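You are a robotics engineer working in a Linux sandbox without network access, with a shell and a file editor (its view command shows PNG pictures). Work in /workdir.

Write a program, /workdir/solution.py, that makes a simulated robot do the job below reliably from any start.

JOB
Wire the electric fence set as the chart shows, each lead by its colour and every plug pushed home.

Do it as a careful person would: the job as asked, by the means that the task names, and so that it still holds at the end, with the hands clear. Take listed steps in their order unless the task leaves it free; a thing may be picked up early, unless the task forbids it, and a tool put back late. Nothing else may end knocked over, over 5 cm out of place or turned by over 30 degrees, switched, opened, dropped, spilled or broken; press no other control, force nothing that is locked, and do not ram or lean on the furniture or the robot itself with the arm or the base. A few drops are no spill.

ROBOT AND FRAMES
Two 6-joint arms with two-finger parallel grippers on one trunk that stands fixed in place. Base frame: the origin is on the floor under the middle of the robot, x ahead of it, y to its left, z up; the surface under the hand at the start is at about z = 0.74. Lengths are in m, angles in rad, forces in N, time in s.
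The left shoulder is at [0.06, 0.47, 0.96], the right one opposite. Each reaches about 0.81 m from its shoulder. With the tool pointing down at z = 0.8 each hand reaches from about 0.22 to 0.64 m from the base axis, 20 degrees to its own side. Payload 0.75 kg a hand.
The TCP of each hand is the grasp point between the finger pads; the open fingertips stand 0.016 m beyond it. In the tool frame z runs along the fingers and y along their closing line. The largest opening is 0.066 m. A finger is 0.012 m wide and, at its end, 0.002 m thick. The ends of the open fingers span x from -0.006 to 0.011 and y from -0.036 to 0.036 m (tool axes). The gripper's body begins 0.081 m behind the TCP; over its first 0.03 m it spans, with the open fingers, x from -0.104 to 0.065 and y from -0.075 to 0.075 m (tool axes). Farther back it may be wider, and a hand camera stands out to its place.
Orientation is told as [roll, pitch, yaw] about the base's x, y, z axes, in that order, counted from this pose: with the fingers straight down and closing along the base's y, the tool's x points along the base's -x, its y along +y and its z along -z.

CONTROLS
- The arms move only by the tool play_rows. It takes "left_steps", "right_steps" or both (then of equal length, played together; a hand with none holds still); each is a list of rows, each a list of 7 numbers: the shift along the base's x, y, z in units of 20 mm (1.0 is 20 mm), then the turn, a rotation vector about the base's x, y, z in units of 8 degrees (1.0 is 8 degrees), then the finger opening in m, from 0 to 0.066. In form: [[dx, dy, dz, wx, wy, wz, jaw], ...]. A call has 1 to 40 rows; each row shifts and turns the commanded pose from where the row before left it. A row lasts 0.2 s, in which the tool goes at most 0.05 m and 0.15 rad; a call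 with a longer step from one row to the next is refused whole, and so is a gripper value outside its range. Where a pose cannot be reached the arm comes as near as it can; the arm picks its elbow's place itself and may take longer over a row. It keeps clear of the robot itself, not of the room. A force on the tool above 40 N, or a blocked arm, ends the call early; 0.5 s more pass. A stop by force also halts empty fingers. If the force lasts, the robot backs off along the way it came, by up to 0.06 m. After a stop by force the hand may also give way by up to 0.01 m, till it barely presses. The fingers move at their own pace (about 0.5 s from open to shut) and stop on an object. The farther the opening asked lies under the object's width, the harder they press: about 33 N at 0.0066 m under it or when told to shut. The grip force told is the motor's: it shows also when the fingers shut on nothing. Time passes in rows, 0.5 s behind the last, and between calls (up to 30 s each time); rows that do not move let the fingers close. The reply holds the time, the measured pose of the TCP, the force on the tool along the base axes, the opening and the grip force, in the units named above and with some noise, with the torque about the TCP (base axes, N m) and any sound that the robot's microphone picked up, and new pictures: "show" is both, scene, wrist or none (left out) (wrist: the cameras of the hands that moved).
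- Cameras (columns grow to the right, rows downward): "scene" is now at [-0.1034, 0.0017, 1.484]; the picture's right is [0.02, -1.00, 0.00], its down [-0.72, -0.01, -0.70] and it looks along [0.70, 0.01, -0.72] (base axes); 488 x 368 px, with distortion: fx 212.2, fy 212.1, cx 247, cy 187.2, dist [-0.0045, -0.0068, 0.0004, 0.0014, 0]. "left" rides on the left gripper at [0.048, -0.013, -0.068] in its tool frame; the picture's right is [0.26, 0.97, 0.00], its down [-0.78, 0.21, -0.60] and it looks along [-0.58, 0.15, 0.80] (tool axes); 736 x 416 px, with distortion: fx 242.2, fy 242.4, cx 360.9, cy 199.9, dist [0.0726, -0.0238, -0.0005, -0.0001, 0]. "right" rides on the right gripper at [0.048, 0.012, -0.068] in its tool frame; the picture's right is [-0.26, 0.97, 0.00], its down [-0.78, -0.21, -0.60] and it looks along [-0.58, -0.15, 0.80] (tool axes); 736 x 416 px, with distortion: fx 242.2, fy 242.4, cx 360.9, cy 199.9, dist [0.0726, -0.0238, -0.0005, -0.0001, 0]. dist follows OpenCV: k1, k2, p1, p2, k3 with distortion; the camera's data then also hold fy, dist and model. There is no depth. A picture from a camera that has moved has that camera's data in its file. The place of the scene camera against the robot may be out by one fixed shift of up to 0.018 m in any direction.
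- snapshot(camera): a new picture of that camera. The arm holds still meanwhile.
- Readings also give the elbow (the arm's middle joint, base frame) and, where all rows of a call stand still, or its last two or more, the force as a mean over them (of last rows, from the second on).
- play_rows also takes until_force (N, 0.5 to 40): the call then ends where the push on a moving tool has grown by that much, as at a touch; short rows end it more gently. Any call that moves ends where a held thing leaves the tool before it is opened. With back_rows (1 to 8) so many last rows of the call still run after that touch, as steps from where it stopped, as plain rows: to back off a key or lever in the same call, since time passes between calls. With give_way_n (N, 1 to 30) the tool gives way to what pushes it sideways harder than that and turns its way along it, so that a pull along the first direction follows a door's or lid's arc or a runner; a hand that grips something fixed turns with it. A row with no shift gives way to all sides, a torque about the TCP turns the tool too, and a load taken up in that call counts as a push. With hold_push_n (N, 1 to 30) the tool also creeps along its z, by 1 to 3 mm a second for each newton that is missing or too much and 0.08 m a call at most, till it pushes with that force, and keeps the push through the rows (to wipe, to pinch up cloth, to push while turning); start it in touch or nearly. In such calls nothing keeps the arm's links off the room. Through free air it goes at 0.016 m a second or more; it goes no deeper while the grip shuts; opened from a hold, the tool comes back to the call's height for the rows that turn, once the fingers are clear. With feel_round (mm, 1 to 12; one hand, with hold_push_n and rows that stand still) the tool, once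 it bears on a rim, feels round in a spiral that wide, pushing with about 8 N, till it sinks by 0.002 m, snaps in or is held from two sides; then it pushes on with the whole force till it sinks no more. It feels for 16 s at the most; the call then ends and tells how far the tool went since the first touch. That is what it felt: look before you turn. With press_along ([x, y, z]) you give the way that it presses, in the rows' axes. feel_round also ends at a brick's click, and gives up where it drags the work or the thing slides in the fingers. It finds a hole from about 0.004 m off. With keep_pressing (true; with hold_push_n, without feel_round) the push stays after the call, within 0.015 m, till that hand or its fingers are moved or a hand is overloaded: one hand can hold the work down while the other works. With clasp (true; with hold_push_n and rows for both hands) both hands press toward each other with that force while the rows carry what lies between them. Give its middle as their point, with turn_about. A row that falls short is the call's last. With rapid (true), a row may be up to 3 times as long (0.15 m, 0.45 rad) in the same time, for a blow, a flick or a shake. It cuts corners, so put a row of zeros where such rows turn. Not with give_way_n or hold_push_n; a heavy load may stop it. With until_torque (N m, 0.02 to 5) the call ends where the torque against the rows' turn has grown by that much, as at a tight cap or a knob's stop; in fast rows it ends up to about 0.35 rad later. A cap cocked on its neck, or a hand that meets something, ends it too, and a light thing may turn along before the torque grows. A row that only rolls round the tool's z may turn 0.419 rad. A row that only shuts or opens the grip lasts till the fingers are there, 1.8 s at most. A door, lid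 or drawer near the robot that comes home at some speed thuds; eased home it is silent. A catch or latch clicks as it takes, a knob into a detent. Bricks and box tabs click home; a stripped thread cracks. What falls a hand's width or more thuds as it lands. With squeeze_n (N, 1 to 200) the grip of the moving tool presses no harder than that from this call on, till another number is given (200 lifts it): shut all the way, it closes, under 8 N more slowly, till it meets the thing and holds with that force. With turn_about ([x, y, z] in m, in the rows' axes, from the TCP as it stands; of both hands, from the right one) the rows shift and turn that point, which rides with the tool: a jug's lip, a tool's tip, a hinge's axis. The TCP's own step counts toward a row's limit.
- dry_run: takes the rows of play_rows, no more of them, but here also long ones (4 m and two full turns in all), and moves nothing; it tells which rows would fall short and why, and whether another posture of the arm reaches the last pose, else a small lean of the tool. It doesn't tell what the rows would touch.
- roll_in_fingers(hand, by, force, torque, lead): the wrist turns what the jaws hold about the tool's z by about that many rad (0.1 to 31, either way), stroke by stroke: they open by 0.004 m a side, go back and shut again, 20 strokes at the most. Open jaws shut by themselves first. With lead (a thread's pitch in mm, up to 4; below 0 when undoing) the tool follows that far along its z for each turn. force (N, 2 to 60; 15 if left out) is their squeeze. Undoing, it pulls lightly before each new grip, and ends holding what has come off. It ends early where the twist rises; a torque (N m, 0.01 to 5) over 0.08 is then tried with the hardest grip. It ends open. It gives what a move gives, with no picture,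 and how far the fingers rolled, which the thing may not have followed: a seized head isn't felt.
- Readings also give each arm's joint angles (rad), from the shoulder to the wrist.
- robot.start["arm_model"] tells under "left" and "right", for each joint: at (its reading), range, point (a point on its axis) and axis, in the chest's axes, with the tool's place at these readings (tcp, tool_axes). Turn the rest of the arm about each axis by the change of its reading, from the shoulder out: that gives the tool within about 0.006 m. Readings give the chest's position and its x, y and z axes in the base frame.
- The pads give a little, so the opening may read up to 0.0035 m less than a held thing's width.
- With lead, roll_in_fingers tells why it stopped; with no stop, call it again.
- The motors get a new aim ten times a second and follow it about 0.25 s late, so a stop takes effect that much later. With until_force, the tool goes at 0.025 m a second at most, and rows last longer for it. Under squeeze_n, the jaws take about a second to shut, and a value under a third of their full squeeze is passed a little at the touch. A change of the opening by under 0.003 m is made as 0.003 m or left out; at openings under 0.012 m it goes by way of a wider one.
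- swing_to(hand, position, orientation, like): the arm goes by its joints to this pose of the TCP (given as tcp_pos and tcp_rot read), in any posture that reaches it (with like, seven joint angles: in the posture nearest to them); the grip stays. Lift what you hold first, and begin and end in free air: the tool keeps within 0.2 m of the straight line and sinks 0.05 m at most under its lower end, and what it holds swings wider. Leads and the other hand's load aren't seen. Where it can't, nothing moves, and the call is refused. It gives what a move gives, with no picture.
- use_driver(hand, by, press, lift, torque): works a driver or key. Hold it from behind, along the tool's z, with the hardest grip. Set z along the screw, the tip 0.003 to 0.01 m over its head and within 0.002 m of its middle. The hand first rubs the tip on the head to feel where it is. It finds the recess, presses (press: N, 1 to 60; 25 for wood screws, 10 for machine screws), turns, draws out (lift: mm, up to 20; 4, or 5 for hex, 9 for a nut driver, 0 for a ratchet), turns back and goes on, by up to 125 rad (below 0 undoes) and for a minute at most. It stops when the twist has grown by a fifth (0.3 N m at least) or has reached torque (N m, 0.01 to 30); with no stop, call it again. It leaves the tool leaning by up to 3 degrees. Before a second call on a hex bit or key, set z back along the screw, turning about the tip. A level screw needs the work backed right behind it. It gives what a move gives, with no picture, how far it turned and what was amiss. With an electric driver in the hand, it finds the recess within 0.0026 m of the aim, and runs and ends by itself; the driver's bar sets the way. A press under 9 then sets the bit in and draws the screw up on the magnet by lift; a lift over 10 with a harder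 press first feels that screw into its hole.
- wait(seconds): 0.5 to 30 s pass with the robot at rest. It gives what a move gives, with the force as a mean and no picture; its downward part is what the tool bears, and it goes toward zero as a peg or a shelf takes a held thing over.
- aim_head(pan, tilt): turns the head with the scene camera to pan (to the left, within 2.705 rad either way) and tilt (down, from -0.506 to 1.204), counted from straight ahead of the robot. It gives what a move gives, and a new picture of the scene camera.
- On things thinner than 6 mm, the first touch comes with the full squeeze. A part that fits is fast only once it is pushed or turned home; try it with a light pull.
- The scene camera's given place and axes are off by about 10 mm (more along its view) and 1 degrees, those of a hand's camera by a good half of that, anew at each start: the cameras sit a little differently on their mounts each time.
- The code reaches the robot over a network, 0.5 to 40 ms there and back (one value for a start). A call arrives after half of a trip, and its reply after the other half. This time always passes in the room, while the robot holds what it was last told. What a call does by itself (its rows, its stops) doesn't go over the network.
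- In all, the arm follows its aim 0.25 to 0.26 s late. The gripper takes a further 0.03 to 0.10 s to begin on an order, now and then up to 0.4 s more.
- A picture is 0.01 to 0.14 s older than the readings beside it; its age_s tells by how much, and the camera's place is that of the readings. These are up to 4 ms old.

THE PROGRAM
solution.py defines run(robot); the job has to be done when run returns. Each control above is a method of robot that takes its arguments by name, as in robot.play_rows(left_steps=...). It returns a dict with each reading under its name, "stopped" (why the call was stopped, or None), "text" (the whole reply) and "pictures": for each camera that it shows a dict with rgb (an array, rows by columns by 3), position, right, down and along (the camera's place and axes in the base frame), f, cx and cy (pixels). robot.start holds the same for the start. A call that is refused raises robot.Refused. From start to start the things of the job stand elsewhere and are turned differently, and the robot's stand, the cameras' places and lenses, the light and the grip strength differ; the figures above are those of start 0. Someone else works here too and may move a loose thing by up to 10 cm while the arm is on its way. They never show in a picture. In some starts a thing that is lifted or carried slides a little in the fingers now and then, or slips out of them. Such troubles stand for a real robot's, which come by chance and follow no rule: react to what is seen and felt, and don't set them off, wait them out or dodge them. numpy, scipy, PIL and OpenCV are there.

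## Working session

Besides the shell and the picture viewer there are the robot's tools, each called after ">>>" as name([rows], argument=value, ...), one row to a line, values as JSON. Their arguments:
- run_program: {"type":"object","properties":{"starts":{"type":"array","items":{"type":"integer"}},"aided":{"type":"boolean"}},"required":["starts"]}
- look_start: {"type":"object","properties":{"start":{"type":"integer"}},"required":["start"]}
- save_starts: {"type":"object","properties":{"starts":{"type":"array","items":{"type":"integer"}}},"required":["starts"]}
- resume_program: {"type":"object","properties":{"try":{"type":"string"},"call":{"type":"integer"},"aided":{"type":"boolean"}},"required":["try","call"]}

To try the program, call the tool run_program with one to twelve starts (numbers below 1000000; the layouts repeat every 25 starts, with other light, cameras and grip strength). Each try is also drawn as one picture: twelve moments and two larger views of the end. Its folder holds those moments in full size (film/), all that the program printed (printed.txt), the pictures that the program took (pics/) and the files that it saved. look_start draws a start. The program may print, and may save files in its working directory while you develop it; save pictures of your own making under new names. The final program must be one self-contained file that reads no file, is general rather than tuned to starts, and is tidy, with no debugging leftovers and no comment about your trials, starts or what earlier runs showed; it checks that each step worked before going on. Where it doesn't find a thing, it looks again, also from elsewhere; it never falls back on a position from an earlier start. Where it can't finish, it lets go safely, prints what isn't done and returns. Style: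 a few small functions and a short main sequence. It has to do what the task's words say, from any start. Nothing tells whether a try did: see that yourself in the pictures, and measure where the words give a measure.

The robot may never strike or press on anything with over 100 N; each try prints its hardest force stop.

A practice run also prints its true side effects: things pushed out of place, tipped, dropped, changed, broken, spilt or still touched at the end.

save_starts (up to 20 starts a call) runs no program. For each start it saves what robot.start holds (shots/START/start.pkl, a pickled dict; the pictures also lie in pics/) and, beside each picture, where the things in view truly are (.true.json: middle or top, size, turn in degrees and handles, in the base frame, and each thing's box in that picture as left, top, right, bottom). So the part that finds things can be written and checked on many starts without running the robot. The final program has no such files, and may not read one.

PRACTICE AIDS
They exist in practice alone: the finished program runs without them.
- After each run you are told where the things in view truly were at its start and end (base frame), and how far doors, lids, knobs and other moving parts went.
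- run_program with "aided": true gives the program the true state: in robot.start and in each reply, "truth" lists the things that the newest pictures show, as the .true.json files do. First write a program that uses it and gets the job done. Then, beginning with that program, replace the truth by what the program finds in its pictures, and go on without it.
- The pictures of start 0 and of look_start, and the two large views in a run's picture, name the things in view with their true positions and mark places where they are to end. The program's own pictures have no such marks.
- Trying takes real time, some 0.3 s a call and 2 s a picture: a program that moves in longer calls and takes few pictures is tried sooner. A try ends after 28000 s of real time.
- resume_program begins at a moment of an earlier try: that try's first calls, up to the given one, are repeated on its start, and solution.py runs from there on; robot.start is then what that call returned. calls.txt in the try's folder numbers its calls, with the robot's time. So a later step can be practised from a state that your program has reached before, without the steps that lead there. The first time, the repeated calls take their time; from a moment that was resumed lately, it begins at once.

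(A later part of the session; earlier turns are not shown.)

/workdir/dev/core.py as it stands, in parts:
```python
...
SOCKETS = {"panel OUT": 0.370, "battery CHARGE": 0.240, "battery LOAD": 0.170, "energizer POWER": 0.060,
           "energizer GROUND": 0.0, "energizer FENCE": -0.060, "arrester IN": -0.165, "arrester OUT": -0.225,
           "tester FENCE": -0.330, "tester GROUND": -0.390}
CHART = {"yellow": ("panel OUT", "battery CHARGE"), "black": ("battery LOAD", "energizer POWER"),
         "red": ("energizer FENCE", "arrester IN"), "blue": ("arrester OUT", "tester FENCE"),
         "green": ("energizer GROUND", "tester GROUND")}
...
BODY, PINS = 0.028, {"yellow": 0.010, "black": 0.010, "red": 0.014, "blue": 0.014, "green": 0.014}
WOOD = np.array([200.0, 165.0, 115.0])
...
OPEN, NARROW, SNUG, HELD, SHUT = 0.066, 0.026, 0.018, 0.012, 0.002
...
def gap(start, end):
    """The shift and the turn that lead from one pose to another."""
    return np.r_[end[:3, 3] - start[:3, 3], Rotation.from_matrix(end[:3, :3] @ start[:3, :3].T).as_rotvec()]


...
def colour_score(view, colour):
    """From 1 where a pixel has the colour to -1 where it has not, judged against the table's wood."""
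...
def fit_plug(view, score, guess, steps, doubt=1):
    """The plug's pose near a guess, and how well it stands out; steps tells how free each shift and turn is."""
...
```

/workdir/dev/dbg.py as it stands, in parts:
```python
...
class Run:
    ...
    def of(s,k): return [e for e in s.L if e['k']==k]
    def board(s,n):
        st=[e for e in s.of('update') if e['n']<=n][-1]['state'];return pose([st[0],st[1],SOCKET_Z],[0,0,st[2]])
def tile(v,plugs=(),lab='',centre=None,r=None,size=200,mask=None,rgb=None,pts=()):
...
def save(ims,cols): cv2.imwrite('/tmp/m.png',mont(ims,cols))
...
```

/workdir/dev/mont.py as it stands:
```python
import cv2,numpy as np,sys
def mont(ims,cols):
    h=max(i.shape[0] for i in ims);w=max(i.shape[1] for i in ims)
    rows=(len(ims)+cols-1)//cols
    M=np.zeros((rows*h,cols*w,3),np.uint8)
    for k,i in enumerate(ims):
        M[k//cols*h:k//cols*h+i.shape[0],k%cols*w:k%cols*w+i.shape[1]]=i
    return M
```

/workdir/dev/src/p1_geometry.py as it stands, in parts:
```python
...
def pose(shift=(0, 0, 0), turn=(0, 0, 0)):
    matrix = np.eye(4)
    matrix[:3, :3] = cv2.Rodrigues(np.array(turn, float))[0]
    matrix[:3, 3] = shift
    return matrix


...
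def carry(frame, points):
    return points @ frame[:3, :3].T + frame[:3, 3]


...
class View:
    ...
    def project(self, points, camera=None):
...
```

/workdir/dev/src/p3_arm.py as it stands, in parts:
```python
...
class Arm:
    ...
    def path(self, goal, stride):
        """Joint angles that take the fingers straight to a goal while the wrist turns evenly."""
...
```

View /tmp/m.png

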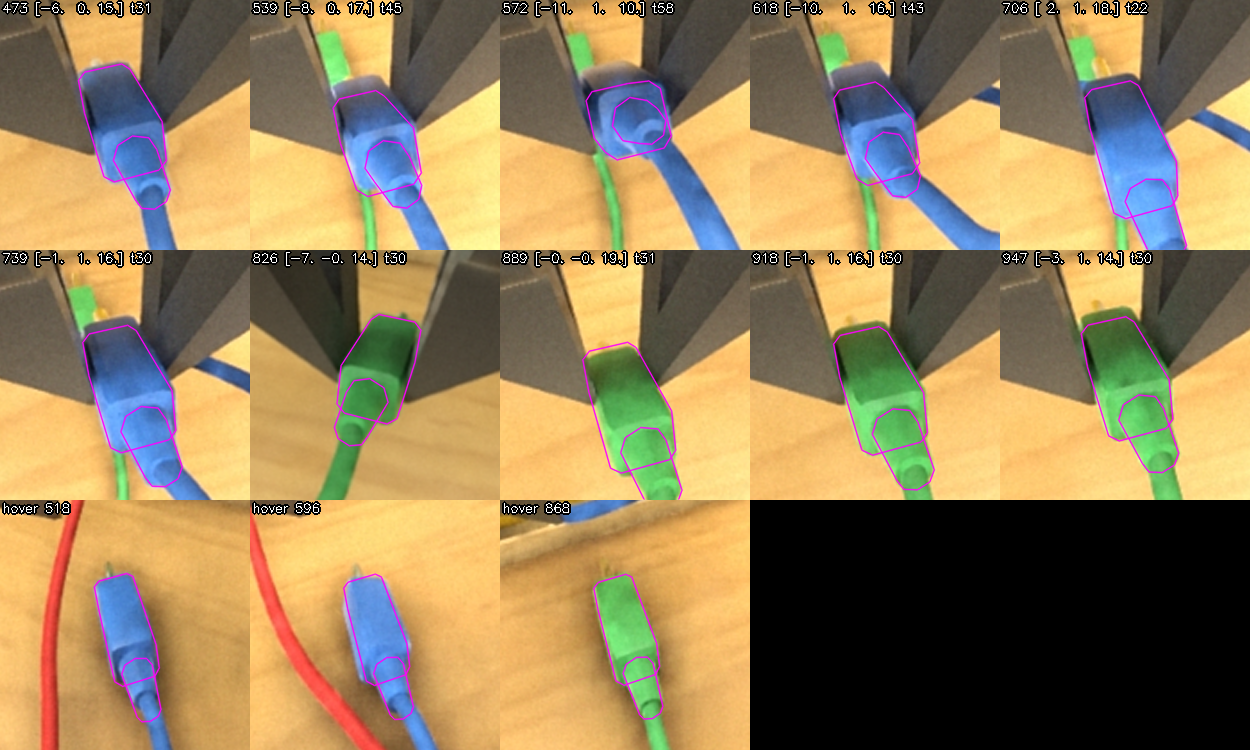

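```bash
cd /workdir/dev; cat > theld2.py <<'E'
from dbg import *
def ratios(view):
    some = view.rgb.reshape(-1, 3)[::23].astype(float)
    wood = some[(some[:, 0] > 1.3 * some[:, 2]) & (some[:, 0] > 1.05 * some[:, 1]) & (some[:, 0] > 110)]
    wood = np.median(wood, 0) if len(wood) > 200 else WOOD
    r, g, b = cv2.split(cv2.GaussianBlur(((view.rgb + 5.0) / (wood + 5)).astype("f4"), (0, 0), 0.6))
    return r,g,b,np.log(r / g), np.log(b / g)
def nw(view):
    r,g,b,redder,bluer=ratios(view)
    return np.clip(np.maximum(np.log(b/r)-0.45,1.5*(0.42-r))/0.15,-1,1)
def fit(R,e,mode):
    V=[R.V[n] for n in e['views']];sh=R.sv[V[1].side]['shadow']
    S=[colour_score(v,e['colour']) for v in V]
    if mode: S=[np.maximum(s,nw(v)) for s,v in zip(S,V)]
    score=np.minimum(*S)*(sh<0)
    tool=e['tool'];plug=expected=tool@np.linalg.inv(e['prior'])
    for _ in range(2): plug,c=fit_plug(V[1],score,plug,[0.003,0.0007,0.0015,0,0.12,0],15)
    free=np.linalg.inv(plug)@tool
    plug,c=fit_plug(V[1],score,expected,[0.003,0.0007,0.0015,0,0.03,0],15)
    return free,np.linalg.inv(plug)@tool,c,score,V[1]
if __name__=='__main__':
  ims=[]
  for name in sys.argv[1:]:
    R=Run(name)
    for e in R.of('held'):
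        s='%s %4d %-6s'%(name[-2:],e['n'],e['colour'])
        for mode in (0,1):
            f,g,c,score,v=fit(R,e,mode);s+=' | free t%.0f fixed %s c%.1f'%(np.degrees(np.arcsin(f[0,2])),g[:3,3]*1e3,c)
        print(s)
        cc=v.project(carry(e['tool'],np.array([.008,0,.008])))
        ims.append(tile(v,[e['tool']@np.linalg.inv(f)],'%d t%.0f'%(v.n,np.degrees(np.arcsin(f[0,2]))),cc,65,size=170,mask=score))
  save(ims[:36],9)
E
python3 theld2.py 20_start13 20_start20
```

```text
13   66 yellow | free t30 fixed [-4.6 -0.2 14.4] c1.3 | free t30 fixed [-4.6 -0.2 14.4] c1.3
13  143 yellow | free t28 fixed [-10.4  -0.7  11.9] c1.2 | free t29 fixed [-10.7  -0.6  11.9] c1.3
13  225 black  | free t30 fixed [-6.  -0.4 13.7] c1.4 | free t30 fixed [-6.  -0.4 13.7] c1.4
13  300 black  | free t30 fixed [-9.3 -0.1 12.9] c1.3 | free t30 fixed [-9.3 -0.1 12.9] c1.3
13  357 red    | free t30 fixed [-5.   0.2 14.8] c1.4 | free t30 fixed [-5.1  0.2 14.9] c1.4
13  415 red    | free t29 fixed [-5.2  0.3 13.8] c1.4 | free t29 fixed [-5.2  0.3 13.8] c1.4
13  473 blue   | free t32 fixed [-6.3  0.4 14.7] c1.2 | free t29 fixed [-3.8  0.  13.3] c1.4
13  539 blue   | free t45 fixed [-5.8  0.6 15.9] c1.0 | free t37 fixed [-3.5  0.3 15.2] c1.4
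13  572 blue   | free t58 fixed [-7.9  1.6 12.5] c0.8 | free t49 fixed [-8.7  0.8 11.8] c0.9
13  618 blue   | free t43 fixed [-7.9  0.9 14.8] c1.0 | free t35 fixed [-5.4  0.5 13.4] c1.4
13  706 blue   | free t22 fixed [ 1.6 -0.1 16.4] c1.4 | free t21 fixed [ 4.5 -0.4 13.5] c1.5
13  739 blue   | free t31 fixed [-1.4  0.5 15.7] c1.4 | free t26 fixed [ 2.2 -0.1 12.3] c1.5
13  826 green  | free t30 fixed [-7.2 -0.2 13.9] c1.3 | free t31 fixed [-7.1 -0.1 13.8] c1.4
13  889 green  | free t36 fixed [-0.4 -0.2 19.3] c1.3 | free t34 fixed [-0.4 -0.2 18.9] c1.4
13  918 green  | free t32 fixed [-0.9  0.6 15.9] c1.4 | free t29 fixed [-0.3  0.4 14.9] c1.5
13  947 green  | free t29 fixed [-3.1  0.7 14.5] c1.3 | free t27 fixed [-2.   0.4 13. ] c1.4
20   66 yellow | free t30 fixed [-4.3 -1.  13. ] c1.3 | free t30 fixed [-4.3 -1.  13. ] c1.3
20  131 yellow | free t29 fixed [-4.5 -1.2 12.4] c1.3 | free t30 fixed [-4.5 -1.2 12.4] c1.3
20  187 black  | free t30 fixed [-7.5 -0.9 11.7] c1.3 | free t30 fixed [-7.5 -0.9 11.7] c1.3
20  246 black  | free t31 fixed [-9.2 -0.6 11.6] c1.3 | free t31 fixed [-9.2 -0.6 11.6] c1.3
20  351 black  | free t23 fixed [ 2.4 -1.  10.6] c1.4 | free t24 fixed [ 2.3 -1.  10.6] c1.4
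20  432 black  | free t33 fixed [-4.5 -0.9 13.9] c1.3 | free t33 fixed [-4.5 -0.9 13.9] c1.3
20  634 red    | free t34 fixed [-5.9  0.4 13.8] c1.2 | free t34 fixed [-5.9  0.4 13.8] c1.2
20  691 red    | free t30 fixed [-5.3  0.3 13.9] c1.3 | free t30 fixed [-5.2  0.3 13.8] c1.3
20  750 blue   | free t32 fixed [-7.   0.3 13.6] c1.2 | free t27 fixed [-4.9  0.  12.5] c1.3
20  824 blue   | free t34 fixed [-7.   0.4 13.9] c1.1 | free t29 fixed [-4.8  0.2 12.7] c1.3
20  888 green  | free t30 fixed [-6.9  0.1 13.7] c1.3 | free t30 fixed [-6.8  0.1 13.6] c1.3
20  962 green  | free t39 fixed [-6.6  0.4 13.8] c1.1 | free t37 fixed [-6.7  0.5 13.8] c1.3
```

View /tmp/m.png

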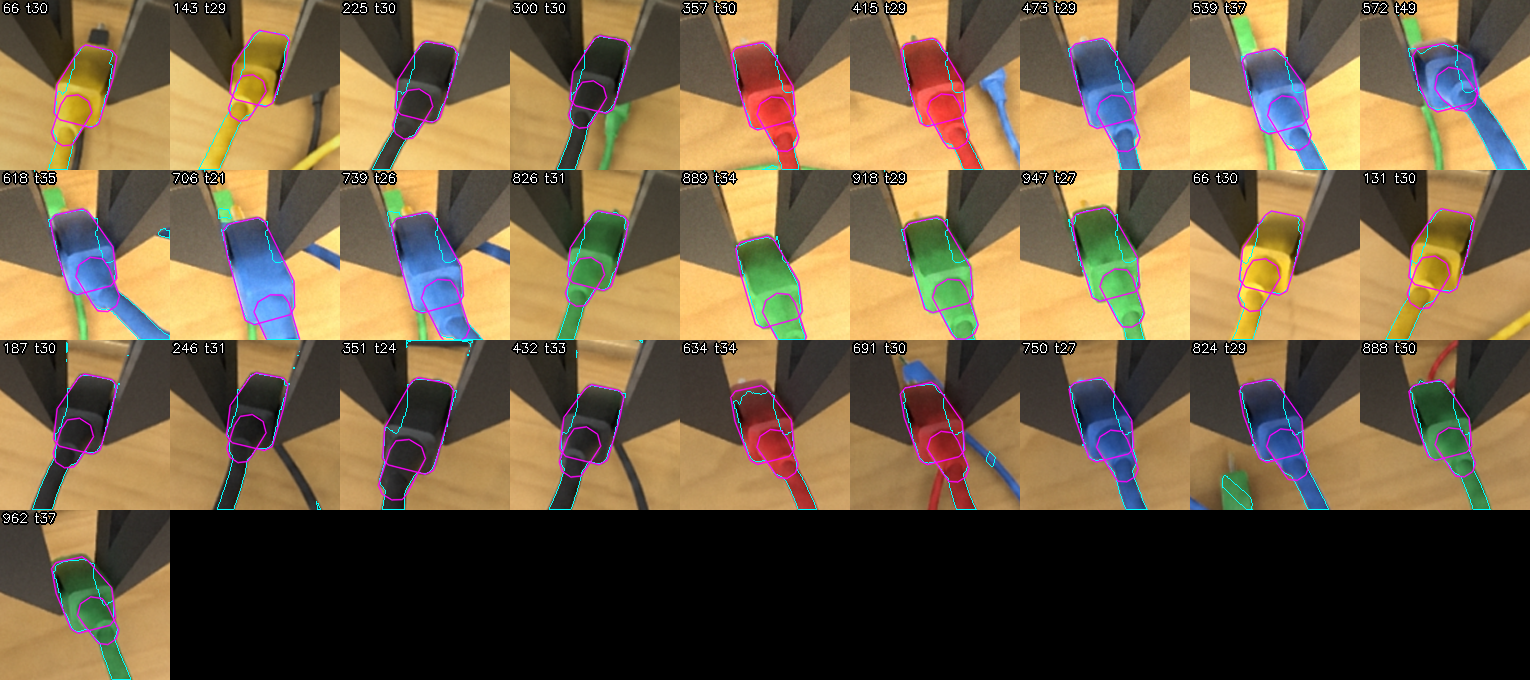

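```bash
cd /workdir/dev; cat > tinsp.py <<'E'
from dbg import *
ims=[]
for name in sys.argv[1:]:
    R=Run(name)
    for n in sorted(R.V)[-5:]:
        v=R.V[n];B=R.board(n);sh=R.sv[v.side]['shadows'][NARROW]
        for colour,names in CHART.items():
            for s in names:
                P=B@pose([-BODY/2,SOCKETS[s],0])
                dy=(np.linalg.inv(B)@v.camera)[1,3]-SOCKETS[s]
                if abs(dy)>0.085: continue
                score=colour_score(v,colour)*(cv2.dilate(sh,np.ones((5,5)))<0)
                f,c=fit_plug(v,score,P,[0.003,0.001,0.0007,0,0,0],5)
                print(name[-2:],n,'%-17s dy%4.0f'%(s,dy*1e3),gap(P,f)[:3]*1e3,'c%.2f'%c)
                ims.append(tile(v,[f,P],'%d %s'%(n,s[-8:]),v.project(P[:3,3]),55,size=170))
save(ims[:27],9)
E
python3 tinsp.py 20_start20 20_start13
```

```text
20 1023 tester FENCE      dy -15 [2.3 0.4 0.3] c1.80
20 1023 tester GROUND     dy  45 [ 1.1 -0.2  0.6] c1.84
20 1025 arrester IN       dy -20 [2.9 0.9 0.1] c1.73
20 1025 arrester OUT      dy  40 [1.5 0.  0.3] c1.76
20 1027 energizer POWER   dy -74 [-1.4  2.6  0.8] c1.20
20 1027 energizer FENCE   dy  46 [2.3 0.2 0.2] c1.75
20 1027 energizer GROUND  dy -14 [1.1 0.6 0.4] c0.93
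20 1029 battery LOAD      dy -46 [ 1.3 -0.8  0.6] c0.85
20 1029 energizer POWER   dy  64 [ 0.9 -0.8  0.4] c1.33
20 1033 panel OUT         dy -78 [-0.4  1.1  0.6] c1.76
20 1033 battery CHARGE    dy  52 [-1.5  0.5  0.2] c1.81
13 1009 tester FENCE      dy -18 [1.4 0.  0.1] c1.65
13 1009 tester GROUND     dy  42 [ 2.1 -0.4  0.3] c1.75
13 1011 arrester IN       dy -23 [1.1 0.9 0.3] c1.72
13 1011 arrester OUT      dy  37 [ 1.6  0.8 -0.1] c1.75
13 1013 energizer POWER   dy -80 [1.6 1.  0.8] c1.56
13 1013 energizer FENCE   dy  40 [1.6 0.3 0. ] c1.78
13 1013 energizer GROUND  dy -20 [1.5 0.3 0.3] c0.94
13 1017 battery LOAD      dy -71 [ 1.4 -1.1  0.1] c0.82
13 1017 energizer POWER   dy  39 [ 1.8 -0.2  0.4] c1.47
13 1019 panel OUT         dy -83 [1.1 0.9 0.4] c1.73
13 1019 battery CHARGE    dy  47 [ 1.3 -0.6  0.5] c1.63
```

View /tmp/m.png

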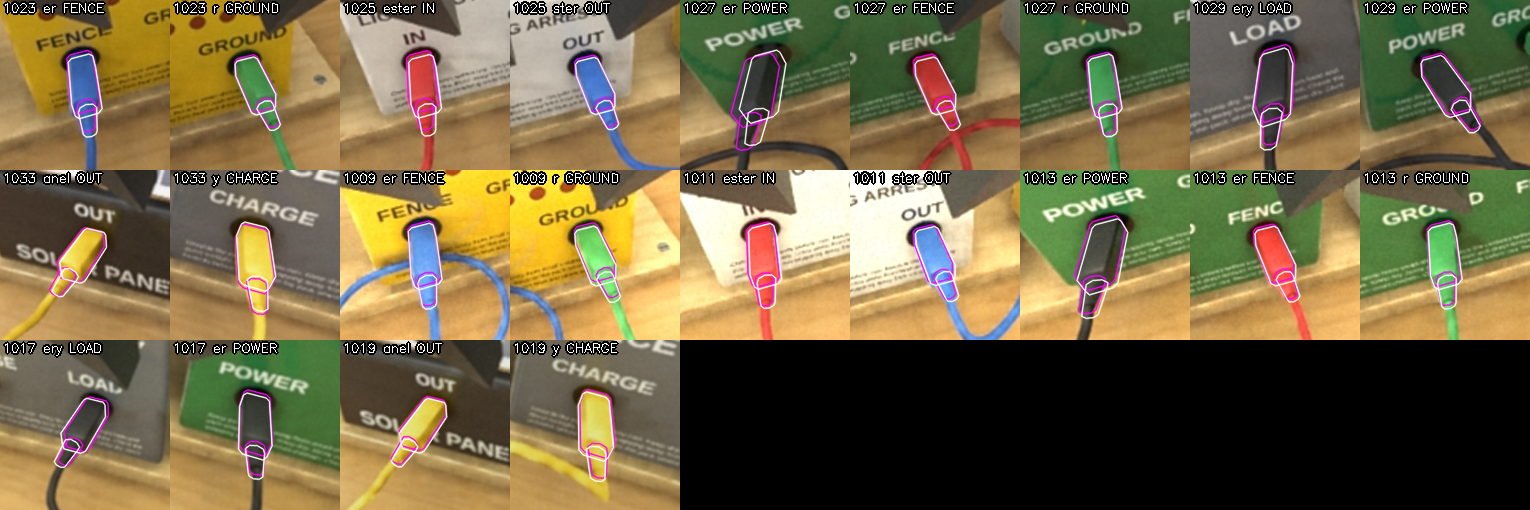

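```bash
cd /workdir; ls runs/020_start20 runs/020_start20/film | head -40; tail -3 runs/020_start20/calls.txt; cd dev; cat > /tmp/a.py <<'E'
import sys;sys.path.insert(0,'/workdir/dev')
from dbg import *
R=Run('20_start20');ims=[]
for n in (456,1027,1029):
    v=R.V[n];P=R.board(n)@pose([-BODY/2,.06,0]);ims.append(tile(v,[],'%d'%n,v.project(P[:3,3]),50,size=330,rgb=np.clip((v.rgb/255.)**.6*255,0,255).astype('u1')))
R=Run('20_start13')
for n in (1017,):
    v=R.V[n];P=R.board(n)@pose([-BODY/2,.06,0]);ims.append(tile(v,[],'%d'%n,v.project(P[:3,3]),50,size=330,rgb=np.clip((v.rgb/255.)**.6*255,0,255).astype('u1')))
save(ims,4)
E
python3 /tmp/a.py
```

```text
runs/020_start20:
calls.txt
core_used.py
film
film.png
log.pkl
log.txt
pics
printed.txt
solution.py

runs/020_start20/film:
00_0s.png
01_50s.png
02_111s.png
03_175s.png
04_273s.png
05_430s.png
06_658s.png
07_817s.png
08_1014s.png
09_1252s.png
10_1541s.png
11_1872s.png
1033 1866.9 s snapshot
1034 1870.0 s play_rows
1035 1871.6 s swing_to
```

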